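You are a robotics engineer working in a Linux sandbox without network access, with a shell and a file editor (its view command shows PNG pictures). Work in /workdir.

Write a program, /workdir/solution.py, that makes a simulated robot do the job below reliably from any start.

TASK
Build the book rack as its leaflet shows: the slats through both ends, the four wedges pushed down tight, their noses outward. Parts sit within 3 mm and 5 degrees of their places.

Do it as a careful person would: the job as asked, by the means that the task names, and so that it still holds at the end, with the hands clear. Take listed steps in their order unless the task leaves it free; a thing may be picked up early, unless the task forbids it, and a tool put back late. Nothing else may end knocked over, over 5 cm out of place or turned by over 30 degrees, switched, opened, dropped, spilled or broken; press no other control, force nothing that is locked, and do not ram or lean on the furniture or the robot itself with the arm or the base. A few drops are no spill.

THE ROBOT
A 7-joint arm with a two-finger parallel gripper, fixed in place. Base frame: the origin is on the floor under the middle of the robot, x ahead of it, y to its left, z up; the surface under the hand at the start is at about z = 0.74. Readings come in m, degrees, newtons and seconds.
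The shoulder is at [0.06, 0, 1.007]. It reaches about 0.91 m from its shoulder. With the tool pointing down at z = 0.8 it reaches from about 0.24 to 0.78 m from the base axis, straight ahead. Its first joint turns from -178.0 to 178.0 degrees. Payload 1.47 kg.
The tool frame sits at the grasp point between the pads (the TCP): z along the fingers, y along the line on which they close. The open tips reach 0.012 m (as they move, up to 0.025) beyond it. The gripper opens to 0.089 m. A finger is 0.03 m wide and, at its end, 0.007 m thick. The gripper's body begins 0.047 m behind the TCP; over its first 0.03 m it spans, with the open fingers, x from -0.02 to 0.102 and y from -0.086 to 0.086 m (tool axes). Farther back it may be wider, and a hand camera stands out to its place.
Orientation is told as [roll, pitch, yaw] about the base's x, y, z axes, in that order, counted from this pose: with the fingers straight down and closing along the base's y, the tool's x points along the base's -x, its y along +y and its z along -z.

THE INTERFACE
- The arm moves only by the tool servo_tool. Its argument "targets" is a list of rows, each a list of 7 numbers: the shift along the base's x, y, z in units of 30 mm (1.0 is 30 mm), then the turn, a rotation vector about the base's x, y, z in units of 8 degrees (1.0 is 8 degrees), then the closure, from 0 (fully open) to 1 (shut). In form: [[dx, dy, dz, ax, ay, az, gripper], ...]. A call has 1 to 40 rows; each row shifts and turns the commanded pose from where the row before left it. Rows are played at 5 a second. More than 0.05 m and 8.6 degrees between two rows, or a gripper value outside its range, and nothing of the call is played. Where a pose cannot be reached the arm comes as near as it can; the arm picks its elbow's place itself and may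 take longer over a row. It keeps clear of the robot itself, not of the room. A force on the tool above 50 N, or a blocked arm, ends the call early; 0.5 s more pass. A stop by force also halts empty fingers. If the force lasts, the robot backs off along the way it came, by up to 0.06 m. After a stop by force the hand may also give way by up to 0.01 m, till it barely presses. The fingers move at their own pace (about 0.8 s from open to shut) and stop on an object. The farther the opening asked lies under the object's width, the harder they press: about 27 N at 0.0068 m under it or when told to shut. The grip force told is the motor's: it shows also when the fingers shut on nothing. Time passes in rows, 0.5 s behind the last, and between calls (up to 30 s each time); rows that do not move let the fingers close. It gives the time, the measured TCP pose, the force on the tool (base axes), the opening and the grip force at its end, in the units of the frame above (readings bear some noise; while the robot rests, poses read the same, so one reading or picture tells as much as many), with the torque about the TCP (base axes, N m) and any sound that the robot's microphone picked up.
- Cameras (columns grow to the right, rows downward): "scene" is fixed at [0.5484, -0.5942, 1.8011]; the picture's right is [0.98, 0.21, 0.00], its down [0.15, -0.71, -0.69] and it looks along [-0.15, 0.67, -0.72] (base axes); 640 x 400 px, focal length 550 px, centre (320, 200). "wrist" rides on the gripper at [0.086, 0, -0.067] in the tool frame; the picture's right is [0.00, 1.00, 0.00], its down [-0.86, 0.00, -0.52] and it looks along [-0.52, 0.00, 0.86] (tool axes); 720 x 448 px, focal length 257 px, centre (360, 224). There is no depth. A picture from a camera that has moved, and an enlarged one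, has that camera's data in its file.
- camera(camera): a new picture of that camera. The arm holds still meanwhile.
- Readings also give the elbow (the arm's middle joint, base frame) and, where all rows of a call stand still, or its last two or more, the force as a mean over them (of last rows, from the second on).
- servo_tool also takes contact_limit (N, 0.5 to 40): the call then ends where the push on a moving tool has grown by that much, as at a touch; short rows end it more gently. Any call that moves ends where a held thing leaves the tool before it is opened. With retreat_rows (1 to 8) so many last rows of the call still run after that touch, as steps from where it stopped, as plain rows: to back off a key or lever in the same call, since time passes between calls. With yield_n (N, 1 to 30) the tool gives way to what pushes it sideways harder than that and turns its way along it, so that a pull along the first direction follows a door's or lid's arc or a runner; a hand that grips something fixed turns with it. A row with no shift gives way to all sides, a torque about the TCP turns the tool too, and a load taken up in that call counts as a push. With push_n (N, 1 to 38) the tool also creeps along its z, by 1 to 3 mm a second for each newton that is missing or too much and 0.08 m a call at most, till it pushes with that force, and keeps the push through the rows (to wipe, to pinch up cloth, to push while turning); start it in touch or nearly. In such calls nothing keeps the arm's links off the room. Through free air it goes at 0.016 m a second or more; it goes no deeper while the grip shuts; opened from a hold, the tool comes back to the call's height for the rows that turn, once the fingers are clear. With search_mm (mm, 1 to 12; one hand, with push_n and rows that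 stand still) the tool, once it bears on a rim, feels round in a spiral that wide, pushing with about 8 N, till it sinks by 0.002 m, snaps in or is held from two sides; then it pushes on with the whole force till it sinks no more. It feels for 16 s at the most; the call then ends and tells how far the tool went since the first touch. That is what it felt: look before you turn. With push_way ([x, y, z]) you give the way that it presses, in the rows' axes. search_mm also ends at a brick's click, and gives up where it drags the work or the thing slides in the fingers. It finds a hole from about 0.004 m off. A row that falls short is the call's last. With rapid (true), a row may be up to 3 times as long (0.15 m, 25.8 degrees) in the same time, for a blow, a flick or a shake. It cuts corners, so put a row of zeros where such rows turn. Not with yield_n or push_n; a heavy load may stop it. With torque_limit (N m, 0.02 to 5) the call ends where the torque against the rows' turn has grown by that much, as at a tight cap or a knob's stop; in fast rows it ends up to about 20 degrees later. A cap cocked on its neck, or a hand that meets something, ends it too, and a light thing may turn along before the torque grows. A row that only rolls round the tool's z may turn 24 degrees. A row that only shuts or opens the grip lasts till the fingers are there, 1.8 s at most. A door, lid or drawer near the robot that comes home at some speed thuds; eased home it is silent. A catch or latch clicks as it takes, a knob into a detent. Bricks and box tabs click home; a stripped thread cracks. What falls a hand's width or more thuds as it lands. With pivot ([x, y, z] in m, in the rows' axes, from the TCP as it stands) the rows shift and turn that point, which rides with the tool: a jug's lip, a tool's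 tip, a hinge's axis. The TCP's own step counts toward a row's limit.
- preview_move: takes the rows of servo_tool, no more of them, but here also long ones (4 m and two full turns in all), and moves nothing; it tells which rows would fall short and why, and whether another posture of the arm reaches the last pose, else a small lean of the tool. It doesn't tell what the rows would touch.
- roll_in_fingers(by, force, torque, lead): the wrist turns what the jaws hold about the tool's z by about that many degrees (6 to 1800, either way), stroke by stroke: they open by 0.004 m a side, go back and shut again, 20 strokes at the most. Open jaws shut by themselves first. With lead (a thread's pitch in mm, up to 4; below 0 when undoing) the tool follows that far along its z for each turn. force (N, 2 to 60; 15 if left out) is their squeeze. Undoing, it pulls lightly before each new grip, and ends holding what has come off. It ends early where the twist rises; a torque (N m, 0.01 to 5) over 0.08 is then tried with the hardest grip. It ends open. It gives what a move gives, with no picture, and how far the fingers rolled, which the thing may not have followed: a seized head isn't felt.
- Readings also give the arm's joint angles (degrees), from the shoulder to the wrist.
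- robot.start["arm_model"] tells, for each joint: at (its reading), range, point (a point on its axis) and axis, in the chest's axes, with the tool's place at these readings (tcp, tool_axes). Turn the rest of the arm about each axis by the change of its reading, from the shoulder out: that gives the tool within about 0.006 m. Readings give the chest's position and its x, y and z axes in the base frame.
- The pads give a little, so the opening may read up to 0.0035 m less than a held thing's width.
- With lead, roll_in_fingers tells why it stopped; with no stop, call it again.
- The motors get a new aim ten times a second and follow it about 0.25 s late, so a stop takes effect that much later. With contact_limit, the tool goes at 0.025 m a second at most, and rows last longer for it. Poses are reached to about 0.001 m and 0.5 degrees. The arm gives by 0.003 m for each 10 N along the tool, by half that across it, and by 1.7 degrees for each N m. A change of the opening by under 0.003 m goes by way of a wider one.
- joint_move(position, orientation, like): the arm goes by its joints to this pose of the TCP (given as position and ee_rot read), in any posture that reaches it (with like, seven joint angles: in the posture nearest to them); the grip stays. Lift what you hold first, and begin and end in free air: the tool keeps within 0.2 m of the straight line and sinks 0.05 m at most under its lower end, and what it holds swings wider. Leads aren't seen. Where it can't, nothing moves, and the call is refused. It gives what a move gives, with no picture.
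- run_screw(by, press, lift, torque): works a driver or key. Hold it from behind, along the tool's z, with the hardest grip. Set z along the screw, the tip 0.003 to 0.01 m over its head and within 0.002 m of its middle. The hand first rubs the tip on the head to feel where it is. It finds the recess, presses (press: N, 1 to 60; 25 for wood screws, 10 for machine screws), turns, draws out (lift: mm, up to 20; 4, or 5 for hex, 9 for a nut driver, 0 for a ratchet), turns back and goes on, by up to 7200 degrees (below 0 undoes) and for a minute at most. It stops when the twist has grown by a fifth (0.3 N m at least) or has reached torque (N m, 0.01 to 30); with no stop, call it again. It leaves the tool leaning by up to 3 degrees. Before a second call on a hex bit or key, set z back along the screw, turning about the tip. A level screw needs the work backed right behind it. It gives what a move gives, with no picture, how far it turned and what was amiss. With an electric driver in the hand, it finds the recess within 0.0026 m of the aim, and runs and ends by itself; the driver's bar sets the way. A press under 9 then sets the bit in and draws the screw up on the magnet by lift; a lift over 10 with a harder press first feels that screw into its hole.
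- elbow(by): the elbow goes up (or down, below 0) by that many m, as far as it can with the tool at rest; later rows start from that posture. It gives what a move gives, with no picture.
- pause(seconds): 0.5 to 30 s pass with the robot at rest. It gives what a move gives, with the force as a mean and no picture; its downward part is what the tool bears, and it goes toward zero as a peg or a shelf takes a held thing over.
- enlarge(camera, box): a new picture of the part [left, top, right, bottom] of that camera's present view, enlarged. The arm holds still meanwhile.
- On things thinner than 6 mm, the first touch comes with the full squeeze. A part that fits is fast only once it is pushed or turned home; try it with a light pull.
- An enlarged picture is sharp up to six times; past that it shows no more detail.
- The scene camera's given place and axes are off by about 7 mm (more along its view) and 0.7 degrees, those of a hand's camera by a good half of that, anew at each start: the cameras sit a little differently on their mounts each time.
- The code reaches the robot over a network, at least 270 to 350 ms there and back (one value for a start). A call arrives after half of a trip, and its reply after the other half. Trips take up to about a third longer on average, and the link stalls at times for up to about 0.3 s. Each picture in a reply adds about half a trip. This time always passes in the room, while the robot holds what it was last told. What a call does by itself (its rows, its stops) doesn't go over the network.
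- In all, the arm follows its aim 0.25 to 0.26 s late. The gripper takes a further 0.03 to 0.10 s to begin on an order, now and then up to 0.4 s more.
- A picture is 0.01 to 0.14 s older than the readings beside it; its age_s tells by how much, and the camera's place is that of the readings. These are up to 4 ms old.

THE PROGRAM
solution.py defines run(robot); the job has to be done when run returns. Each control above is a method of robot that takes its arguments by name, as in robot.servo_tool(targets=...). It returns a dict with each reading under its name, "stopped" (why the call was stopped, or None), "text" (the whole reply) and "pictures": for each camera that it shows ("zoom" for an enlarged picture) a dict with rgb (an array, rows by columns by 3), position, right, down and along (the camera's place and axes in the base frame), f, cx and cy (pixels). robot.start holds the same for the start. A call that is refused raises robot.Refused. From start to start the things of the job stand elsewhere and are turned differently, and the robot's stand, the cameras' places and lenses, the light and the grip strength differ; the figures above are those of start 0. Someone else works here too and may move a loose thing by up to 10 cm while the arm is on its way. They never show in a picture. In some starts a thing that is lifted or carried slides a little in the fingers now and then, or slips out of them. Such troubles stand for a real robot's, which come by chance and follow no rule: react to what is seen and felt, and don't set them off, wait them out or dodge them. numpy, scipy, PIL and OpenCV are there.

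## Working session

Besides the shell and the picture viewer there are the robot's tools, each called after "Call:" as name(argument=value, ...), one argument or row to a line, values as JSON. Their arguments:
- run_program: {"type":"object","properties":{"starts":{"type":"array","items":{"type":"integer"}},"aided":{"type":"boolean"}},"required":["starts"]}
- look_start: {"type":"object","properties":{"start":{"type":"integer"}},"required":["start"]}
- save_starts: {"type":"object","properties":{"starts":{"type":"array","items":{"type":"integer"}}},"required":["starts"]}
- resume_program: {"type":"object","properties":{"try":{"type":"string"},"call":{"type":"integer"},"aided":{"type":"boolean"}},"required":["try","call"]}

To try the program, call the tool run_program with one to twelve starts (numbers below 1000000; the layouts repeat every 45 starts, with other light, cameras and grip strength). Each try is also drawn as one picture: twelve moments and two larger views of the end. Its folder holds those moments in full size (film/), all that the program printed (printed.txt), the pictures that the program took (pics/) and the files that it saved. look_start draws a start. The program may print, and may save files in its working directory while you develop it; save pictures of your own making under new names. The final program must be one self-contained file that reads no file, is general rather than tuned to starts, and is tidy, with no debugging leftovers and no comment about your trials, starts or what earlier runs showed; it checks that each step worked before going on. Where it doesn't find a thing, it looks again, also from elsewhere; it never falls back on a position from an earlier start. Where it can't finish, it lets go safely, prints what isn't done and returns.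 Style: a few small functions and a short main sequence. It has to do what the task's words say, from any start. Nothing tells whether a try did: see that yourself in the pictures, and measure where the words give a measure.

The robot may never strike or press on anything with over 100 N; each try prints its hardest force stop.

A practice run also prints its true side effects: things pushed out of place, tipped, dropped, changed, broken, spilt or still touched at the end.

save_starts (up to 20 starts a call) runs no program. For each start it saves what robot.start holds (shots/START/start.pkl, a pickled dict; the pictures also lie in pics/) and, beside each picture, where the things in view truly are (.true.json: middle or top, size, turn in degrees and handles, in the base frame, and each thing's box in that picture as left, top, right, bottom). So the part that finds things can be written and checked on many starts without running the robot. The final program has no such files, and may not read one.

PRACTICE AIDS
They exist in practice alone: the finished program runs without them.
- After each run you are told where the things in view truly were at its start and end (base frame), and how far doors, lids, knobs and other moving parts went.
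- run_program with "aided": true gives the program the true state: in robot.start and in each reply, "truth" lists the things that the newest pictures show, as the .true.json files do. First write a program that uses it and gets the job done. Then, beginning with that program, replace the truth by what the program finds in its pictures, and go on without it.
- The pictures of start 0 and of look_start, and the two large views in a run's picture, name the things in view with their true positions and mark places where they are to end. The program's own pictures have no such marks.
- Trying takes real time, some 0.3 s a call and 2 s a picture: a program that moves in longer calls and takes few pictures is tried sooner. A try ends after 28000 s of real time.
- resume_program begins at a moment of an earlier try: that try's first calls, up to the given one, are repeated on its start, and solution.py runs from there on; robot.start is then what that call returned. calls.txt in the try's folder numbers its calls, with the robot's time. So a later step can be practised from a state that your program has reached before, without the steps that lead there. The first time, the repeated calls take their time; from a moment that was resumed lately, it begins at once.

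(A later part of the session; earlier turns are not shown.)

```bash
cd /workdir/dev; wc -l p*_*.py core.py; cat p7_job.py
```

```text
   275 p1_shapes.py
   219 p2_vision.py
   206 p3_arm.py
   145 p4_survey.py
   140 p5_plan.py
   296 p6_hand.py
   579 p7_job.py
  1860 core.py
  3720 total


# ---------------------------------------------------------------- the job

ATTEMPTS = 10
SPAN = 2 * (END_HALF + SHOULDER)    # from one end's middle to the other's
TIGHT = 0.0338                      # how far a tight wedge stands out above its tenon
TENON = SLAT.corners[SLAT.corners[:, 0] > 0.06]
VIEWPOINTS = [(-0.3, 0.44, 22), (-0.15, 0.58, 35), (0.15, 0.58, 35), (0.3, 0.44, 22), (0, 0.44, 22)]
FLAT_SLAT = [shift(z=height) for height in (0.007, 0.017, 0.027)]
PROPPED_SLAT = [shift(z=0.043), pose((0, 0, 0.03), pitch=-9), pose((0, 0, 0.03), pitch=9)]
FALLEN_WEDGE = [pose((0.027, -side * 0.0085, 0.0059), pitch=90) @ pose(yaw=side * 90) for side in (-1, 1)] + [
    pose((0.027, 0, 0), pitch=-90, yaw=180), pose((0.025, 0, 0.0263), pitch=75)]
LIFTING_PLACES = [(90, 0), (270, 0)] + list(itertools.product((0, 180), (0.018, 0, -0.018)))
NEARBY = np.moveaxis(np.mgrid[-60:60:2.5, -60:60:2.5, -35:35:2.5], 0, -1) * MM


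def seat(end, side):
    """The pose of a slat that is home in that end, with its x through the mortise."""
    return end @ shift(END_HALF + SHOULDER, side * MORTISE_Y, MORTISE_Z) @ pose(yaw=180)


def turned_in(slat, out, yaw, pitch=0):
    """A slat that is so far from home, turned about the place where it goes through the end."""
    pivot = shift(SHOULDER + out)
    return slat @ pivot @ pose(yaw=yaw, pitch=pitch) @ inv(pivot)


def wedge_in(end, side, top=TIGHT, out=0.0):
    """The pose of a wedge whose top is so far above that tenon and whose back is so far from the end."""
    return seat(end, side) @ shift(SHOULDER + 2 * END_HALF + out, 0, SLAT_HALF + top)


def over_hole(end, side, slat):
    """The pose of a wedge whose tip is just above the middle of what shows of the slat's hole."""
    wall = place(inv(wedge_in(end, side, 0)) @ slat, (HOLE_OUTER, 0, SLAT_HALF))
    if wall[0] < 0.009:
        raise Trouble("the tenon is not far enough through")
    play = max((wall[0] - 0.0107) / 2, 0.3 * MM)
    return wedge_in(end, side, 0) @ shift(play, wall[1], wall[2] + WEDGE_LENGTH + 0.004)


def bare_tenon(view, slat):
    """How much of a slat's tenon still shows between its shoulder and the end; 0 where that can't be seen."""
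    xs = np.arange(0.07, 0.133, 0.25 * MM)
    points = place(slat, [[(x, y * MM, SLAT_HALF) for x in xs] for y in (-12, -10, -8, 8, 10, 12)])
    colour = log_colour(view.sample(cv2.GaussianBlur(np.float32(view.rgb), (0, 0), 1), points).mean(0))
    darkening = (colour[:-6] - colour[6:]) @ (1.5, 0, -0.5) * view.shows(points[0])[6:]
    return xs[3 + darkening.argmax()] - SHOULDER if darkening.max() > 0.5 else 0.0


def cream_body(views, centre, things):
    """The largest lump of points near a place that have the wedges' colour in every view that shows them."""
    points = centre + NEARBY.reshape(-1, 3)
    shown = np.array([view.shows(points, things) for view in views])
    cream = [view.likeness(log_colour(view.colours_at(points)), CREAM) > 0.4 for view in views]
    inside = (cream | ~shown).all(0) & (shown.sum(0) > 1) & (points[:, 2] > TABLE)
    for shape, frame in things:
        if shape in (END, WEDGE):
            inside[inside] = shape.gap(place(inv(frame), points[inside])) > 0.004
    lumps = ndimage.label(ndimage.binary_opening(inside.reshape(NEARBY.shape[:3])))[0].ravel()
    return points[lumps == 1 + np.bincount(lumps, minlength=2)[1:].argmax()]


def bedded(wedge):
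    """The pose near that one in which a wedge lies flat on the table or on a board, or None."""
    for ground, rest in itertools.product((0, 0.009), FALLEN_WEDGE):
        flat = pose((0, 0, TABLE + ground), yaw=heading(wedge)) @ rest
        flat[:2, 3] += place(wedge - flat, WEDGE.middle)[:2]
        if norm(place(wedge - flat, WEDGE.corners), axis=1).max() < 0.004:
            return flat
    return None


def ways_to_lie(points):
    """Poses in which a wedge lies along those points; none where they are too few to be one."""
    if len(points) < 200:
        return
    middle = points.mean(0)
    along = np.linalg.eigh(np.cov(points.T))[1][:, -1]
    for (x, y, z), roll in itertools.product((along, -along), (0, 90, 180, 270)):
        turn = pose(middle, pitch=np.degrees(np.arccos(z)), yaw=np.degrees(np.arctan2(y, x)))
        yield turn @ pose(yaw=roll) @ pose(-WEDGE.middle)


class Job(Hand):
    """What is known of the parts, and the leaflet's steps. A step may be taken again after a trouble."""

    def __init__(self, robot):
        super().__init__(robot)
        self.site = self.holder = None
        self.ends = []          # the first end comes first once there is a site
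        self.slats, self.wedges = [], []    # those that wait
        self.holes = {y: pose((-0.0073, y, 0.035), pitch=-0.7) for y in HOLDER_HOLES}    # how a wedge stands in each
        self.fitted = {}        # by (shape, end, side): the pose in the first end's frame
        self.parts = {}         # the same in the base frame

    @property
    def rack(self):
        return self.ends[0]

    def joined(self, within=0.03):
        """Whether the second end is on the slats, so near its home."""
        return norm(place(inv(self.rack), self.ends[1][:3, 3]) - (SPAN, 0, 0)) < within

    @property
    def built(self):
        """The rack so far, as (shape, pose) pairs."""
        ends = [(END, end) for end in self.ends[:1 + self.joined()]]
        return ends + [(key[0], part) for key, part in self.parts.items()]

    def note(self, key, frame):
        self.fitted[key], self.parts[key] = inv(self.rack) @ frame, frame

    def count(self, shape):
        return sum(key[0] is shape for key in self.fitted)

    @property
    def wedge_astray(self):
        return len(self.wedges) + self.count(WEDGE) < 4

    # ---- finding the parts

    def look_around(self, attempt):
        """Survey the table, from other places at each attempt, and find every part."""
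        arm, views = self.arm, []
        arm.set_opening(0.04)
        stray = arc((0, 0), 0.03 * (attempt > 0), [100 * attempt])[0]
        for u, v, pitch in VIEWPOINTS:
            goal = tool_pose(place(pose(yaw=-45), (u + stray[0], v + stray[1], LOOKOUT)), -135, pitch)
            if not views:
                arm.swing(goal)
            arm.move(goal, 0.23, rest=2)
            views.append(arm.wide_view())
        arm.lens.tint = table_tint(views[-1].rgb)
        self.survey = Survey(views)
        self.find_ends()
        try:
            self.find_wedges()
            self.find_slats(attempt > 0)
        except Trouble:
            if arm.lens.calibrated:
                raise

    def find_ends(self):
        ends = [self.survey.find(END, [shift(z=0.004)], [4, 4, 4, 3, 3, 4], self.ends) for _ in range(2)]
        if self.ends:
            ends = min((ends, ends[::-1]),
                       key=lambda pair: np.sqrt(norm(np.subtract(pair, self.ends)[:, :3, 3], axis=1)).sum())
        if self.site is not None:
            ends[0][:], ends[1][:] = (facing_like(end, way) for end, way in zip(ends, both_ways(self.site)))
        for end in ends:
            if end[2, 2] > np.cos(np.radians(1.5)):
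                end[:] = levelled(end)
        self.ends = ends
        self.parts = {key: self.survey.add(key[0], self.rack @ local) for key, local in self.fitted.items()}

    def find_wedges(self):
        survey = self.survey
        holder = survey.find(HOLDER, [shift(z=0.0397)], [3, 6, 1, 0.3, 0.3, 3])
        holder[:] = min(both_ways(holder), key=lambda frame: survey.bare[cells(place(frame, WEDGE_BOARD.cloud))].mean())
        survey.add(WEDGE_BOARD, holder.copy())
        self.holder, wedges = holder, [levelled(holder) @ local for local in self.holes.values()]
        self.wedges = [survey.add(WEDGE, wedge) for wedge in wedges if survey.likeness(WEDGE_HEAD, wedge) > 0.4]

    def find_slats(self, disturbed):
        survey, rests = self.survey, FLAT_SLAT + PROPPED_SLAT * disturbed
        self.slats = [survey.find(SLAT, rests, [6, 4, 4, 1, 3, 3]) for _ in range(2 - self.count(SLAT))]
        for slat in self.slats * disturbed:
            others = self.others(slat)
            level, *rolled = (Fit(SLAT, slat @ pose(roll=roll), survey.views, [2, 2, 3, spread, 1, 1], slat, others)
                              for roll, spread in ((0, 1), (-17, 5), (17, 5)))
            fit = max(rolled, key=lambda fit: fit.score)
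            if fit.score > level.score + 0.012 and is_canted(fit.pose):
                slat[:] = fit.pose
        with contextlib.suppress(Trouble):
            survey.add(RAILS, survey.find(SLAT_BOARD, [shift()], [5, 5, 1, 0.3, 0.3, 3]))

    def find_fallen_wedge(self):
        """Study the likely places. Where that is in vain and the rack covers one of them, move the rack."""
        rests = [shift(z=TABLE + ground) @ rest for ground in (0, 0.012, 0.045) for rest in FALLEN_WEDGE]
        spots = [place(guess, WEDGE.middle) for guess in self.survey.guesses(WEDGE, rests, 360, 0.045, 180)]
        for spot in spots:
            with contextlib.suppress(NotFound):
                return self.study_wedge(spot)
        covered = [spot for spot in spots if distance_to(relief(self.built) > 0)[cells(spot)] < 0.015]
        if covered:
            self.uncover(covered[0])
        raise NotFound("a wedge is not to be seen")

    def study_wedge(self, centre):
        """Look at a place from three sides; returns the pose of the wedge that lies there."""
        views, things = [], self.survey.things
        self.arm.set_opening(0.04)
        for turn, down, pitch in ((-90, 60, 0), (0, 60, 0), (90, 85, 25)):
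            self.inspect(centre, 0.23, turn, down, pitch)
            views.append(self.arm.close_view(centre + block(0.05, 0.05, -0.02, 0.02)))
        fits = [Fit(WEDGE, guess, views, [3, 3, 3, 5, 5, 10], guess @ pose(WEDGE.middle), things)
                for guess in ways_to_lie(cream_body(views, centre, things))]
        fit = best_fit(fits, least=0.5, enough=1)
        if fit is None:
            raise NotFound("a wedge is not where it was")
        return self.survey.add(WEDGE, fit.pose)

    def calibrate(self):
        """Learn how the wrist camera sits by looking at an end from five sides."""
        end, views = min(self.ends, key=lambda end: norm(end[:2, 3] - 0.35)), []
        for turn, down, pitch, distance in ((-110, 55, -10, 0.33), (-110, 80, 20, 0.23), (0, 60, 0, 0.3),
                                            (110, 85, 25, 0.23), (110, 50, -15, 0.33)):
            self.inspect(place(end, (0, 0, 0.06)), distance, turn, down, pitch)
            views.append(self.arm.close_view(place(end, END.corners * 1.15)))
        others = self.others(end)
        for spreads, turn, needed in (((5, 8, 11), 2, 3), ((1, 3, 6), 0.5, 4), ((0.5,), 0.3, 4)):
            fits = [best_fit((Fit(END, end, [view], [spread] * 3 + [turn] * 3, blockers=others) for spread in spreads),
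                             least=0.4, enough=0.5) for view in views]
            fits = [fit for fit in fits if fit]
            if len(fits) < needed:
                self.arm.lens.error = np.eye(4)
                raise Trouble("an end is not where it was")
            end = calibrate(self.arm.lens, fits)
        self.arm.lens.calibrated = True

    # ---- the first end

    def park(self, shape, frame, site=None):
        """Put an end or a slat down on a level place off the site, and correct its pose in place."""
        grip = END_GRIP if shape is END else SLAT_GRIP
        goal = choose_parking(self.survey, shape, frame, shift(z=-shape.corners[:, 2].min()), [grip.tool()], site)
        self.pick(shape, frame, grip, both_ways(goal))
        self.put(goal)

    def clear_site(self, site, slats):
        """Put aside the second end and those slats where they are in the way."""
        for shape, frame in [(END, self.ends[1])] + [(SLAT, slat) for slat in slats]:
            if in_the_way(shape, frame, site):
                self.park(shape, frame, site)

    def drift(self):
        """How far the rack, once built on the first end as it stands, would be from its site."""
        return norm(place(self.rack - self.site, FLOOR), axis=1).max()

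    def stand_first_end(self):
        if self.site is not None and self.drift() < 0.012:
            return
        for slat in itertools.filterfalse(is_canted, self.slats):
            with contextlib.suppress(NoRoom):
                self.free(slat)
        self.site = choose_site(self.survey, self.ends, self.slats)
        self.ends.sort(key=lambda end: gap_to(END, end)[cells(place(self.site, ROOM))].min())
        self.clear_site(self.site, self.slats)
        self.pick(END, self.rack, END_GRIP, both_ways(self.site))
        self.put(self.site)
        self.arm.rise(0.02, rest=2)
        self.sight(END, self.rack, [2, 2, 1, 1, 1, 2])

    def move_rack(self, goal, lift):
        """Lift the unfinished rack by its first end, set it down at the goal and find the parts anew."""
        self.pick(END, self.rack, END_GRIP)
        self.engaged, goal = True, facing_like(goal, self.rack)
        self.arm.rise(lift, 0.03)
        self.arm.move(shift(z=lift) @ goal @ inv(self.held), 0.04)
        self.lower(goal)
        self.release(END_GRIP.hover)
        self.look_around(0)

    def straighten_rack(self):
        """Move the unfinished rack back to its site where it is far from it and the way is free."""
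        loose = [(END, self.ends[1])] * (not self.joined()) + [(SLAT, slat) for slat in self.slats]
        if not self.fitted or self.wedge_astray or any(in_the_way(*part, self.site) for part in loose):
            return
        if self.drift() > 0.025:
            with contextlib.suppress(NoRoom):
                self.move_rack(self.site, 0.005 + 0.02 * self.joined())

    def uncover(self, spot):
        """Move the rack away from a wedge that lies under it or hard by it."""
        points = np.concatenate([place(frame, shape.outline(0.012)) for shape, frame in self.built])
        heights, options = grown(self.survey.heights([frame for _, frame in self.built]), 0.008), []
        for length, angle in itertools.product((0.04, 0.06, 0.08, 0.1, 0.12), range(0, 360, 15)):
            step = np.r_[arc((0, 0), length, [angle])[0], 0]
            bumps = min(clearance(heights, points + way) for way in (step, step / 2 + (0, 0, 0.015))) < -0.003
            room = norm((points + step - spot)[:, :2], axis=1) - 0.3 * (points[:, 2] - TABLE)
            reach = max(strain(pose(step) @ way @ END_GRIP.tool()).clip(max=50) for way in both_ways(self.rack))
            options.append((200 * (bumps or not self.survey.table[cells(points + step)].all())
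                            + 10 * crowding(room.min(), 0.06) + reach + 10 * length, tuple(step)))
        cost, step = min(options)
        if cost > 100:
            raise NoRoom("the hand cannot get at a wedge")
        self.move_rack(pose(step) @ self.rack, 0.02 + 0.01 * self.joined())

    # ---- the slats

    def started_slat(self, side):
        """The slat, if any, whose tip is in that mortise already."""
        home = seat(self.rack, side)
        for slat in self.slats:
            slat[:] = facing_like(slat, home)
            tip = place(inv(home) @ slat, (SLAT_TIP, 0, 0))
            if SHOULDER < tip[0] < SLAT_TIP + 0.01 and norm(tip[1:]) < 0.015:
                return slat
        return None

    def fit_slat(self, side):
        slat = self.started_slat(side)
        if slat is None:
            if not self.fitted:
                self.stand_first_end()
            out = self.bring_slat(side)
        else:
            out = -(inv(seat(self.rack, side)) @ slat)[0, 3]
            self.pick(SLAT, slat, STARTED_SLAT_GRIP)
        start = turned_in(seat(self.rack, side) @ shift(-out), out, 0.6 * side, 0.8)
        tip = place(self.held, (SLAT_TIP - 0.01, 0, 0))
        self.arm.go(shift(z=-0.3 * MM) @ start @ inv(self.held), (2, 0.4, 0.4), tip)
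        self.push_slat(side, out)
        slat = self.release(0.1)
        self.rack[:2] = levelled(slat @ inv(seat(np.eye(4), side)))[:2]
        self.travel(tool_pose(place(self.rack, (0.03, 0, 0.2)), yaw_of(self.rack) + 180, 10))
        self.sight(END, self.rack, [3, 3, 0.2, 0.1, 0.1, 2])
        self.sight(SLAT, slat, [2, 1, 2, 0.5, 2, 1])
        miss = place(inv(seat(self.rack, side)) @ slat, (SHOULDER, 0, 0)) - (SHOULDER, 0, 0)
        if (np.abs(miss) > (0.0025, 0.005, 0.005)).any():
            raise Trouble("the slat is not home")
        self.note((SLAT, 0, side), slat)

    def bring_slat(self, side):
        """Fetch a slat and hold it before a mortise; returns how far it has to go."""
        goals = [seat(self.rack, side) @ shift(-0.08)]
        slat, *rest = sorted(self.slats, key=lambda slat: gap_to(SLAT, slat)[cells(place(self.rack, PATH))].min()
                             + (self.choose_grip(slat, SLAT_GRIP, goals)[0] > 100))
        self.clear_site(self.rack, [])
        with contextlib.suppress(NoRoom):
            self.clear_site(self.rack, rest)
            if not lies_flat(slat):
                self.park(SLAT, slat)
        self.pick(SLAT, slat, SLAT_GRIP, goals)
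        self.carry(seat(self.rack, side) @ shift(-0.085, -0.03 * side, 0.06) @ pose(pitch=-8))
        self.sight(END, self.rack, [3, 3, 0.2, 0.1, 0.1, 2])
        before = seat(self.rack, side) @ shift(-0.075)
        self.arm.move(shift(z=0.035) @ before @ inv(self.held), 0.1)
        self.arm.move(before @ inv(self.held), 0.1, rest=2)
        self.sight_load()
        return 0.06

    def push_slat(self, side, out):
        """Push the lightly held slat home by stages, sinking a little so that it bears on the end and does not lift it.

        A slat that jams turns the end, and comes free by turning along.
        """
        arm, self.engaged = self.arm, True
        for _ in range(6):
            step = out + 0.003 if out < 0.02 else max(out - 0.028, 0.013)
            arm.move(arm.aim @ self.held @ shift(step, 0, -0.015 * step) @ inv(self.held), 0.03, rest=1)
            self.sight_load()
            expected = out - step
            out = max(bare_tenon(arm.close_view(place(self.carried, TENON)), self.carried), expected)
            if out < 0.003:
                return
            if out > 0.043:
                arm.move(arm.aim @ self.held @ shift(-0.03) @ inv(self.held), 0.03)
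                self.engaged = False
                raise Trouble("the slat does not go into its mortise")
            jammed, droop = out > expected + 0.006, np.degrees(self.carried[2, 0])
            if jammed or droop > 0.5:
                arm.move(turned_in(arm.aim @ self.held, out, 1.8 * side * jammed, droop + 0.4) @ inv(self.held), 0.03)

    # ---- the wedges

    def fit_wedge(self, which, side):
        wedge = self.seen_wedge(which, side)
        if wedge is None:
            self.fetch_wedge(which, side)
            wedge = self.insert_wedge(which, side)
        self.note((WEDGE, which, side), wedge)
        self.press(wedge, wedge_in(self.ends[which], side))

    def seen_wedge(self, which, side):
        """Look at a tenon from above; returns the pose of its wedge, or None where it has none."""
        end, key = self.ends[which], (WEDGE, which, side)
        if self.fitted.pop(key, None) is not None:
            self.survey.remove(self.parts.pop(key))
        self.arm.set_opening(0.04)
        self.travel(wedge_in(end, side, 0.095) @ WEDGE_GRIP.tool())
        self.sight(END, end, [2, 2, 0.2, 0.1, 0.3, 1])
        view = self.arm.close_view(place(wedge_in(end, side, TIGHT + 0.01), WEDGE.corners))
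        fit = best_fit((Fit(WEDGE_HEAD, wedge_in(end, side, top), [view], [1, 1, 3, 1, 2, 1])
                        for top in (TIGHT, TIGHT + 0.01, TIGHT + 0.02)), least=0.42, enough=0.5)
        return self.survey.add(WEDGE, fit.pose) if fit else None

    def lifting_grip(self, wedge):
        """The handiest grip from above on a fallen wedge, after its cost."""
        options = []
        for (yaw, along), pitch, height in itertools.product(LIFTING_PLACES, (0, -25, 25), (2 * MM, 6 * MM)):
            grip = fallen_grip(wedge, pitch, yaw, along, height)
            options.append((self.choose_grip(wedge, grip, [])[0] + 300 * height + 2 * (yaw % 180 > 0), grip))
        return min(options, key=lambda option: option[0])

    def park_wedge(self, wedge):
        """Lay a fallen wedge down where the leaning hand can get at it; returns its new pose."""
        cost, grip = self.lifting_grip(wedge)
        if cost > 100:
            raise NoRoom("the hand cannot get at a wedge")
        rest = pose(yaw=-heading(wedge)) @ wedge
        rest[:3, 3] -= [*place(rest, WEDGE.middle)[:2], place(rest, WEDGE.corners)[:, 2].min()]
        tools = [grip.tool(pitch=grip.pitches[0]), fallen_grip(wedge, 45, height=3 * MM).tool(pitch=45)]
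        goal = choose_parking(self.survey, WEDGE, wedge, rest, tools, self.rack)
        self.pick(WEDGE, wedge, grip)
        self.survey.remove(self.put(goal))
        return self.study_wedge(place(wedge, WEDGE.middle))

    def lay_ready(self, wedge):
        """The pose of a fallen wedge once it lies flat where the leaning hand can get at it."""
        for _ in range(4):
            flat = bedded(wedge)
            if flat is not None:
                wedge[:] = flat
                if self.choose_grip(wedge, fallen_grip(wedge, 45), [])[0] < 100:
                    return wedge
            wedge = self.park_wedge(wedge)
        raise Trouble("a wedge does not come to lie flat")

    def retrieve_wedge(self):
        """Pick a fallen wedge up with the hand leaning, and stand it in the holder."""
        wedge = self.find_fallen_wedge()
        if wedge[2, 2] > 0.95 and self.choose_grip(wedge, WEDGE_GRIP, [])[0] < 100:
            return self.wedges.append(wedge)
        if self.lifting_grip(wedge)[0] > 100:
            self.uncover(place(wedge, WEDGE.middle))
            wedge = self.find_fallen_wedge()
        wedge = self.lay_ready(wedge)
        self.inspect(self.holder[:3, 3], 0.25, 0, 70, 10)
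        self.sight(HOLDER, self.holder, [1, 2, 0.5, 0.2, 0.2, 1], least=0.25)
        grip, cost, stands = fallen_grip(wedge, 45), self.tightness(0.04, wedge), []
        for y, yaw in itertools.product(HOLDER_HOLES, (0, 90, 180, 270)):
            stand = levelled(self.holder) @ pose((0, y, 0.035), yaw=yaw) @ shift(-0.0058)
            if all(norm((stand - other)[:3, 3]) > 0.03 for other in self.wedges):
                again = min(cost(stand @ WEDGE_GRIP.tool(roll=roll)) for roll in (0, -9, 9))
                stands.append((cost(stand @ shift(z=0.011) @ grip.tool(pitch=45)) + again, y, yaw, stand))
        _, y, yaw, stand = min(stands)
        self.pick(WEDGE, wedge, grip)
        stand = self.stow(stand)
        self.holes[y] = pose((0, y, 0.043 if yaw % 180 else 0.035), yaw=yaw) @ shift(-0.0068)
        stand[:] = levelled(self.holder) @ self.holes[y]
        self.wedges.append(stand)

    def fetch_wedge(self, which, side):
        """Take a wedge out of the holder, after standing there the one that is astray."""
        for _ in range(2):
            if self.wedge_astray:
                self.retrieve_wedge()
                self.straighten_rack()
            if not self.wedges:
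                break
            goals = [wedge_in(self.ends[which], side)]
            self.wedges.sort(key=lambda wedge: self.choose_grip(wedge, WEDGE_GRIP, goals)[0] + radius(wedge[:3, 3]))
            wedge = self.wedges.pop(0)
            with contextlib.suppress(NotFound):
                return self.pick(WEDGE, wedge, WEDGE_GRIP, goals)
            self.survey.remove(wedge)
        raise NotFound("a wedge is not where it was")

    def aim_wedge(self, which, side):
        """Hold the wedge over a tenon's hole; returns the pose from which it is to go down."""
        arm, end, slat = self.arm, self.ends[which], self.parts[SLAT, 0, -side if which else side]
        self.carry(wedge_in(end, side, WEDGE_LENGTH + 0.04, 0.03))
        self.sight(END, end, [2, 2, 0.2, 0.1, 0.3, 1], [5, 5, 0.2, 0.1, 0.3, 3])
        slat[:] = seat(end, side)
        view = arm.close_view(place(slat, TENON))
        self.sight(SLAT, slat, [1.5, 0.5, 0.3, 0.3, 1, 0.5], view=view, about=slat @ shift(0.1))
        arm.move(over_hole(end, side, slat) @ inv(self.held), 0.06, rest=2)
        view = self.sight_load()
        with contextlib.suppress(Trouble):
            self.sight(SLAT, slat, [1, 1, 0.3, 0.3, 1, 0.5], view=view, about=slat @ shift(0.1))
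        return over_hole(end, side, slat)

    def insert_wedge(self, which, side):
        end = self.ends[which]
        for outwards in np.array([0, 0, 1]) * MM:
            if self.feed(self.aim_wedge(which, side) @ shift(outwards)):
                self.engaged = True
                way = (inv(end) @ (wedge_in(end, side, WEDGE_LENGTH - 0.024, 0.4 * MM) - self.carried))[:3, 3]
                self.arm.move(pose(end[:3, :3] @ (way * (1, 0, 1))) @ self.arm.aim, 0.02, contact_limit=4)
                return self.release(0.04)
        raise Trouble("the wedge does not go into its hole")

    def press(self, wedge, home):
        """Push a wedge down with the shut fingertips until it is home and bears."""
        arm, tool = self.arm, home @ tool_pose((NOSE_GRIP, (inv(home) @ wedge)[1, 3], 0.0241), 180)
        arm.set_opening(0)
        arm.move(shift(z=max((wedge - home)[2, 3], 0) + 0.003) @ tool, 0.06)
        for force in (1, 1, 1.3, 1.6, 2, 2.5, 3, 5, 8):
            arm.play([arm.aim] * 14, push_n=force)
            proud = (arm.tool - tool)[2, 3]
            if proud < -0.004 or (proud < 0.001 and arm.reading["mean force"][2] > 0.5):
                break
        arm.rise(0.05)
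        if abs(proud) > 0.003:
            raise Trouble("the wedge does not sit as it should")

    def tighten(self):
        for which, side in itertools.product((0, 1), (-1, 1)):
            self.fit_wedge(which, side)
        self.check_ends()

    # ---- the second end

    def fit_second_end(self):
        arm, home = self.arm, self.rack @ shift(SPAN) @ pose(yaw=180)
        started = (np.abs(untwist(inv(home @ shift(-0.025)) @ self.ends[1])) < [0.03, 0.008, 0.008, 5, 5, 8]).all()
        stations = [home @ pose((-0.11, 0, 0.016), pitch=lean) for lean in (0, -6, 6)]
        goals = [] if started else [way for station in stations for way in both_ways(station)]
        self.pick(END, self.ends[1], END_GRIP, goals)
        self.turn_for(home)
        if not started:
            home = self.bring_second_end(home, min(stations, key=lambda station: strain(station @ inv(self.held))))
        self.leave(0.022)
        self.sight(END, self.ends[1], [1.5, 2, 0.3, 0.3, 0.3, 1], view=arm.wide_view())
        off = (inv(home) @ self.ends[1])[:3, 3]
        if abs(off[1]) > 0.003 and not started:
            raise Trouble("the second end is not in line with the slats")
        arm.rise(MM)
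        arm.move(pose((0.006 - off[0]) * home[:3, 0]) @ arm.aim, 0.03)
        self.ends[1][:] = home @ shift(0.003)
        arm.set_opening(0.04)
        arm.rise(0.08)
        self.check_ends()

    def check_ends(self):
        """Look at the rack from above and see that the second end is home."""
        turn = wrap(2 * (yaw_of(self.rack) + 90 - bearing(self.ends[1][:3, 3]))) / 2
        self.arm.set_opening(0.04)
        self.inspect(place(self.rack, (SPAN / 2, 0, 0.06)), 0.3, turn, 75, 15)
        view = self.arm.wide_view()
        for end in self.ends:
            self.sight(END, end, [3, 2, 0.3, 0.3, 1, 2], view=view)
        if not self.joined(0.004):
            raise Trouble("the second end is not home")

    def bring_second_end(self, home, station):
        """Stand the held end before the tenons; returns its home, corrected by where they point."""
        self.carry(station)
        view, slats = self.arm.wide_view(), [self.parts[SLAT, 0, side] for side in (-1, 1)]
        for slat in slats:
            slat[:] = facing_like(slat, home)
            self.sight(SLAT, slat, [2, 2, 1, 0.3, 1, 1], view=view)
        tenons = [place(inv(home) @ slat, (-SHOULDER - END_HALF, 0, 0))[:2] for slat in slats]
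        home = home @ shift(*np.mean(tenons, axis=0))
        self.engaged = True
        self.arm.move(station @ inv(self.held), 0.1)
        self.arm.move(home @ shift(-0.061, 0, 0.014) @ inv(self.held), 0.06)
        self.lower(home @ shift(-0.061))
        return home


def take_step(job, name, step, *details):
    """Look, take the step, and begin anew after a trouble; tells whether it got done."""
    for attempt in range(ATTEMPTS):
        try:
            job.look_around(attempt)
            job.straighten_rack()
            step(*details)
            return True
        except Trouble as trouble:
            print(f"{name}: {trouble}")
            job.let_go(trouble)
    return False


def run(robot):
    job = Job(robot)
    steps = [("finding the parts", job.calibrate), ("the first end", job.stand_first_end),
             ("the first slat", job.fit_slat, -1), ("the second slat", job.fit_slat, 1),
             ("the first wedge", job.fit_wedge, 0, -1), ("the second wedge", job.fit_wedge, 0, 1),
             ("the second end", job.fit_second_end),
             ("the third wedge", job.fit_wedge, 1, -1), ("the fourth wedge", job.fit_wedge, 1, 1),
             ("tightening the wedges", job.tighten)]
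    while steps and take_step(job, *steps[0]):
        steps.pop(0)
    print("Not done: " + ", ".join(name for name, *_ in steps) if steps else "The rack is built.")
```

```bash
cd /workdir/dev; cat p5_plan.py; cat p4_survey.py
```

```text
# ---------------------------------------------------------------- where things go

def patch(x, y):
    """A lattice of points over a rectangle."""
    xs, ys = (np.linspace(low, high, int((high - low) / 0.025) + 2) for low, high in (x, y))
    return np.array([(u, v, 0) for u in xs for v in ys])


# In the rack's frame, which is the first end's with x along the slats:
FLOOR = patch((-0.05, 0.284), (-0.066, 0.066))      # what the parts stand on
PATH = patch((-0.05, 0.322), (-0.066, 0.066))       # what the parts pass over
ROOM = patch((-0.165, 0.35), (-0.105, 0.105))       # what the hand passes over
STATIONS = [(x, y, heading) for x, heading in ((-0.035, 0), (0.09, 180), (0.213, 180)) for y in (-MORTISE_Y, MORTISE_Y)]
ZONE = {END: ROOM, SLAT: PATH, WEDGE: FLOOR}
SPARE = 0.006
ELBOW_ROOM = 0.12       # from the first end to the middle of a part that is yet to be picked up


def crowding(gap, wanted):
    """What a gap costs: nothing when it is as wide as wanted, and much when it is too narrow."""
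    return np.clip(1 - gap / wanted, 0, 1) ** 2 + 1000 * np.clip(SPARE - gap, 0, None) / SPARE


def strain(tool):
    """What it costs to hold the tool so: nothing while that is well within the arm's reach and the wrist's range."""
    slack = 176 - np.abs(wrist_turn(tool)) - 100 * (1 + tool[..., 2, 2])
    return (crowding(reach_left(tool) - 0.005, 0.015) + crowding(slack * MM, 0.03)
            + crowding(radius(wrist_of(tool)) - 0.25, 0.05) + crowding(0.1 * wrist_bend(tool) - 0.01, 0.03))


def cheapest(allowed, cost):
    """Of the poses on the allowed cells, turned anyhow, the one that costs least; and that cost."""
    coarse, options = PLAN[::2, ::2][allowed[::2, ::2]], []
    costs = np.array([cost(coarse, pose(yaw=yaw)) for yaw in range(0, 360, 6)])
    for turn in np.argsort(costs.min(1))[:8]:
        spots = PLAN[allowed & (norm(PLAN - coarse[costs[turn].argmin()], axis=-1) < 0.02)]
        for yaw in 6 * turn + np.arange(-3, 3):
            fine = cost(spots, pose(yaw=yaw))
            options.append((pose(spots[fine.argmin()] + (0, 0, TABLE), yaw=yaw), fine.min()))
    return min(options, key=lambda option: option[1])


def gap_to(shape, frame):
    return distance_to(relief([(shape, frame)]) > 0)


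def in_the_way(shape, frame, rack):
    gap = gap_to(shape, frame)[cells(place(rack, ZONE[shape]))].min()
    return gap < SPARE or norm((frame - rack)[:2, 3]) < ELBOW_ROOM


def choose_site(survey, ends, slats):
    """Where to stand the first end, so that there is room to build and little has to be put aside."""
    fixed = survey.heights(ends + slats)
    needs = [(distance_to(fixed > 0), FLOOR, 0.03), (distance_to(fixed > 0.013), PATH, 0.02),
             (distance_to(fixed > 0.08), ROOM, 0.03), (distance_to(~survey.table), FLOOR, 0.07)]
    to_ends, to_slats = ([gap_to(shape, frame) for frame in frames] for shape, frames in ((END, ends), (SLAT, slats)))

    def cost(spots, turn):
        def gap(plan, zone):
            return stamped(plan, spots, place(turn, zone)).min(1)

        total = sum(crowding(gap(plan, zone), wanted) for plan, zone, wanted in needs)
        total += np.min([2 * crowding(gap(plan, ROOM), 0.03).clip(max=1) for plan in to_ends], axis=0)
        for plan, slat in zip(to_slats, slats):
            total += 2 * crowding(gap(plan, PATH), 0.03).clip(max=1)
            total += np.clip((ELBOW_ROOM + 0.05 - norm((spots - slat[:3, 3])[:, :2], axis=1)) / 0.05, 0, 1)
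        for x, y, heading in STATIONS:
            points = spots + place(turn, (x, y, 0))
            slack = np.abs(wrap(yaw_of(turn) + heading - bearing(points)))
            total += crowding((slack - 6) * MM, 0.03) + crowding(0.71 - radius(points), 0.07)
        return total + crowding(0.742 - radius(spots + place(turn, (0.288, 0, 0))), 0.05)

    site, cost = cheapest(survey.table & (radius(PLAN) < 0.72), cost)
    if cost > 100:
        raise NoRoom("there is no room to build")
    return site


def choose_parking(survey, shape, frame, rest, tools, site=None):
    """A level place off the site where a part, lying in that rest, can be held with each of those tool poses."""
    heights = survey.heights([frame])
    taken = (grown(heights, CELL) - heights > 0.003) | (heights > 0.014) | ~survey.table
    allowed = survey.table & (np.abs(radius(PLAN) - 0.55) < 0.17)
    if site is not None:
        taken |= grown(spanned(np.c_[cells(place(site, ZONE[shape]))]), 0.008) > 0
        allowed &= norm((PLAN - site[:3, 3])[..., :2], axis=-1) > ELBOW_ROOM + 0.01
    level = distance_to(taken)
    corners, hand = place(rest, shape.corners), hand_solid(0.06).outline(0.03)
    footprint = patch(*np.transpose([corners.min(0), corners.max(0)])[:2])
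    around = grown(heights + 0.008 * (heights > 0.014), 0.02)

    def cost(spots, turn):
        total = crowding(stamped(level, spots, place(turn, footprint)).min(1), 0.025)
        for tool in turn @ rest @ np.array(tools):
            body, poses = place(tool, hand), np.tile(shift(z=TABLE) @ tool, (len(spots), 1, 1))
            poses[:, :3, 3] += spots
            room = (body[:, 2] + heights[cells(spots)][:, None] - stamped(around, spots, body)).min(1)
            total += 1000 * (room < -0.002) + 2 * strain(poses)
        return total + norm((spots - frame[:3, 3])[:, :2], axis=1)

    spot, cost = cheapest(allowed, cost)
    if cost > 100:
        raise NoRoom(f"there is no room to put {shape.name} down")
    return shift(z=heights[cells(spot[:3, 3])]) @ spot @ rest


def clearance(heights, points):
    """How far the lowest of some points is above what stands under it."""
    return (points[..., 2] - TABLE - heights[cells(points)]).min(-1)


def route(start, goal, body, heights, hazard):
    """The way from above one tool pose to another on which a body clears the heights, yet stays low.

    A hand that leans much is upright while it turns.
    """
    a, b = coordinates(start), coordinates(goal)
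    share, power = np.linspace(0, 1, 41)[:, None], max(1, np.abs(np.r_[a[4:], b[4:]]).max() / 8)
    bulge, ways = share * (1 - share), []
    for haste in (-1, 0, 1):
        line = a + (share + haste * bulge * np.repeat([0, 1], 3)) * (b - a)
        if power > 1.5:
            line[:, 4:] = a[4:] * (1 - share) ** power + b[4:] * share ** power
        tools = np.array([tool_pose(c[:3], *c[3:]) for c in line])
        turned = body @ tools[:, :3, :3].transpose(0, 2, 1)
        for bend in itertools.product([0, -0.04, 0.04, -0.09, 0.09, -0.16, 0.16], repeat=2):
            path = line + 4 * bulge * np.r_[bend, 0, 0, 0, 0]
            path[:, 2] -= clearance(heights, turned + path[:, None, :3]).clip(max=0)
            steps = np.diff(path, axis=0)
            run = np.cumsum(np.r_[0, norm(steps[:, :2], axis=1) + 2 * MM * norm(steps[:, 3:], axis=1)])
            path[:, 2] = (path[:, 2] - np.abs(run - run[:, None])).max(1)
            spots = tools[:, :3, 3] = path[:, :3]
            awkward = (np.clip(np.abs(radius(spots) - 0.49) - 0.2, 0, None) + hazard[cells(spots)]
                       + 0.01 * np.clip(np.abs(bearing(spots) - 180 - path[:, 3]) - 168, 0, None)
                       + np.clip(0.25 - wrist_bend(tools), 0, None))
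            ways.append((spots[:, 2].mean() + 0.3 * spots[:, 2].max() + 0.1 * run[-1] + 10 * awkward.mean(), path))
    return min(ways, key=lambda way: way[0])[1]


# ---------------------------------------------------------------- the survey

CELL, PROBES = 0.004, 120
PLAN = np.stack(np.meshgrid(*[np.arange(-0.3, 0.95, CELL)] * 2, [0.0], indexing="ij"), -1)[:, :, 0]


def cells(points):
    index = np.rint((points[..., :2] - PLAN[0, 0, :2]) / CELL).astype(int).clip(0, len(PLAN) - 1)
    return index[..., 0], index[..., 1]


def stamped(plan, spots, offsets, layers=0):
    """By spot and offset, what a plan (or a stack of plans) holds at each offset from each spot."""
    stride = len(PLAN)
    steps = np.rint(offsets[:, :2] / CELL).astype(int) @ (stride, 1) + layers * stride ** 2
    return plan.take(np.ravel_multi_index(cells(spots), PLAN.shape[:2])[:, None] + steps, mode="clip")


def grown(plan, by):
    size = 2 * round(by / CELL) + 1
    return cv2.dilate(np.float32(plan), cv2.getStructuringElement(cv2.MORPH_ELLIPSE, (size, size)))


def distance_to(mask):
    return np.minimum(CELL * cv2.distanceTransform(np.uint8(~mask), cv2.DIST_L2, 5), 1)


def spanned(indices):
    """The convex part of the plan that those cells span."""
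    hull = cv2.convexHull(np.int32(indices)[:, ::-1].copy())
    return cv2.fillConvexPoly(np.zeros(PLAN.shape[:2], np.uint8), hull, 1) > 0


def relief(things):
    """How high above the table those (shape, pose) pairs stand in each cell."""
    height = np.zeros(PLAN.shape[:2])
    for shape, frame in things:
        points = place(frame, shape.cloud)
        np.maximum.at(height, cells(points), points[:, 2] + MM - TABLE)
    return height


def some(points, count):
    """A choice of those points that favours the outlying ones."""
    weights = ((points - points.mean(0))[:, :2] ** 2).sum(1)
    weights += 0.3 * weights.mean()
    return np.random.default_rng(0).choice(points, count, p=weights / weights.sum())


class Survey:
    """Views of the table from several places, and the things found in them so far."""

    def __init__(self, views):
        self.views, self.things = views, []
        self.colours = [log_colour(cv2.GaussianBlur(view.rgb, (3, 3), 0)) for view in views]
        like, seen = self.plans(GREEN, [TABLE])
        green = cv2.morphologyEx(np.uint8((like * seen).max(0)[0] > 0.35), cv2.MORPH_OPEN, np.ones((3, 3)))
        _, patches, stats, _ = cv2.connectedComponentsWithStats(green)
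        self.bare = (green > 0) & (stats[patches, cv2.CC_STAT_AREA] > 0.08 ** 2 / CELL ** 2)
        inner = np.argwhere(distance_to(~self.bare) > 0.02)
        if not len(inner):
            raise Trouble("the table is not to be seen")
        self.table = grown(spanned(inner), 0.02) > 0
        self.air = spanned(np.r_[inner, np.c_[cells(np.array([(-0.3, 0), (0, -0.3), (0.9, -0.3)]))]]) & ~self.table
        self.known = self.bare | self.air

    def add(self, shape, frame):
        self.things.append((shape, frame))
        self.known |= grown(relief(self.things[-1:]), 0.016) > 0
        return frame

    def remove(self, frame):
        self.things = [thing for thing in self.things if thing[1] is not frame]

    def plans(self, colours, heights):
        """By view, height and cell: how like those colours it looks, and whether it is seen and not yet explained."""
        plans = []
        for view, colour in zip(self.views, self.colours):
            like = np.float32(view.likeness(colour, colours))
            fresh = 1 - view.mask([thing for thing in self.things if thing[0].colours is colours], 0)
            seen = [fresh * (1 - view.mask(view.blockers + self.things, z)) for z in heights]
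            plans.append([view.sample(np.dstack([like, part]), PLAN + (0, 0, z)) for part, z in zip(seen, heights)])
        return np.moveaxis(plans, -1, 0)

    def likeness(self, shape, frame):
        """From 0 to 1: how far a shape at that pose has its colour in the views that show it."""
        points = place(frame, shape.cloud[shape.gap(shape.cloud) < -0.004])
        return np.median([view.sample(np.float32(view.likeness(colour, shape.colours)), points[None]).mean()
                          for view, colour in zip(self.views, self.colours) if view.shows(points).all()] or [0])

    def guesses(self, shape, rests, turn=180, apart=0.02, askew=40):
        """Poses, the best first, in which a shape has its colour inside it and not beside it.

        It is alike after the given turn. Any two guesses lie so far apart or so far askew.
        """
        shell = shape.grid(0.004, 0.012)
        shell = shell[np.abs(shape.gap(shell) - 0.008) < 0.004]
        probes = []
        for rest in rests:
            inside, outside = place(rest, some(shape.cloud, PROBES)), place(rest, shell)
            beside = np.abs(outside[:, 2] - inside[:, 2].mean()) < np.abs(inside[:, 2] - inside[:, 2].mean()).max()
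            probes.append(np.r_[inside, some(outside[beside], PROBES)])
        heights = np.arange(np.min(probes, (0, 1))[2] + 0.004, np.max(probes, (0, 1))[2] + 0.004, 0.008)
        like, seen = self.plans(shape.colours, heights)
        shown = seen.sum(0) > 1.5
        volume = np.exp((np.log(like + 0.05) * seen).sum(0) / (seen.sum(0) + 1e-3)) * shown
        likely = self.table & (radius(PLAN) < 0.8) & (grown(volume.max(0), 0.02) > 0.3)
        spots = PLAN[::2, ::2][likely[::2, ::2]]
        rows = []
        for rest, points in zip(rests, probes):
            layers = np.abs(points[:, 2:] - heights).argmin(1)
            for yaw in range(0, turn, 6):
                total, count = (stamped(plan, spots, place(pose(yaw=yaw), points), layers).reshape(-1, 2, PROBES).sum(2)
                                for plan in (volume, shown))
                scores = total / (count + 0.15 * PROBES) @ (1, -0.7)
                rows += [(scores[k], spots[k], yaw, rest) for k in np.argsort(-scores)[:50]]
        rows.sort(key=lambda row: -row[0])
        for _ in range(6):
            if rows:
                _, spot, yaw, rest = rows[0]
                yield pose(spot, yaw=yaw) @ rest
                rows = [row for row in rows
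                        if norm(row[1] - spot) > apart or abs(wrap(360 / turn * (row[2] - yaw))) > askew]

    def is_new(self, shape, frame):
        """Whether a shape at that pose keeps out of those of its kind that are known."""
        return all((shape.gap(place(inv(other) @ frame, shape.cloud)) < -0.002).mean() < 0.2
                   for kind, other in self.things if kind is shape)

    def find(self, shape, rests, spread, hints=()):
        """The pose of one more thing of that shape, which is at one of the hints or lies in one of the rests."""
        guesses = itertools.chain(hints, self.guesses(shape, [shift(z=TABLE) @ rest for rest in rests]))
        fits = (Fit(shape, guess, self.views, spread, blockers=self.things)
                for guess in guesses if self.is_new(shape, guess))
        fit = best_fit(fit for fit in fits if self.is_new(shape, fit.pose))
        if fit is None:
            raise Trouble(f"{shape.name} is not to be seen")
        return self.add(shape, fit.pose)

    def heights(self, without=()):
        """How high it is in each cell without the things at those poses. What is unknown rises steeply."""
        rest = [thing for thing in self.things if not any(thing[1] is frame for frame in without)]
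        return np.maximum(relief(rest), np.minimum(3 * distance_to(self.known), 0.27))
```

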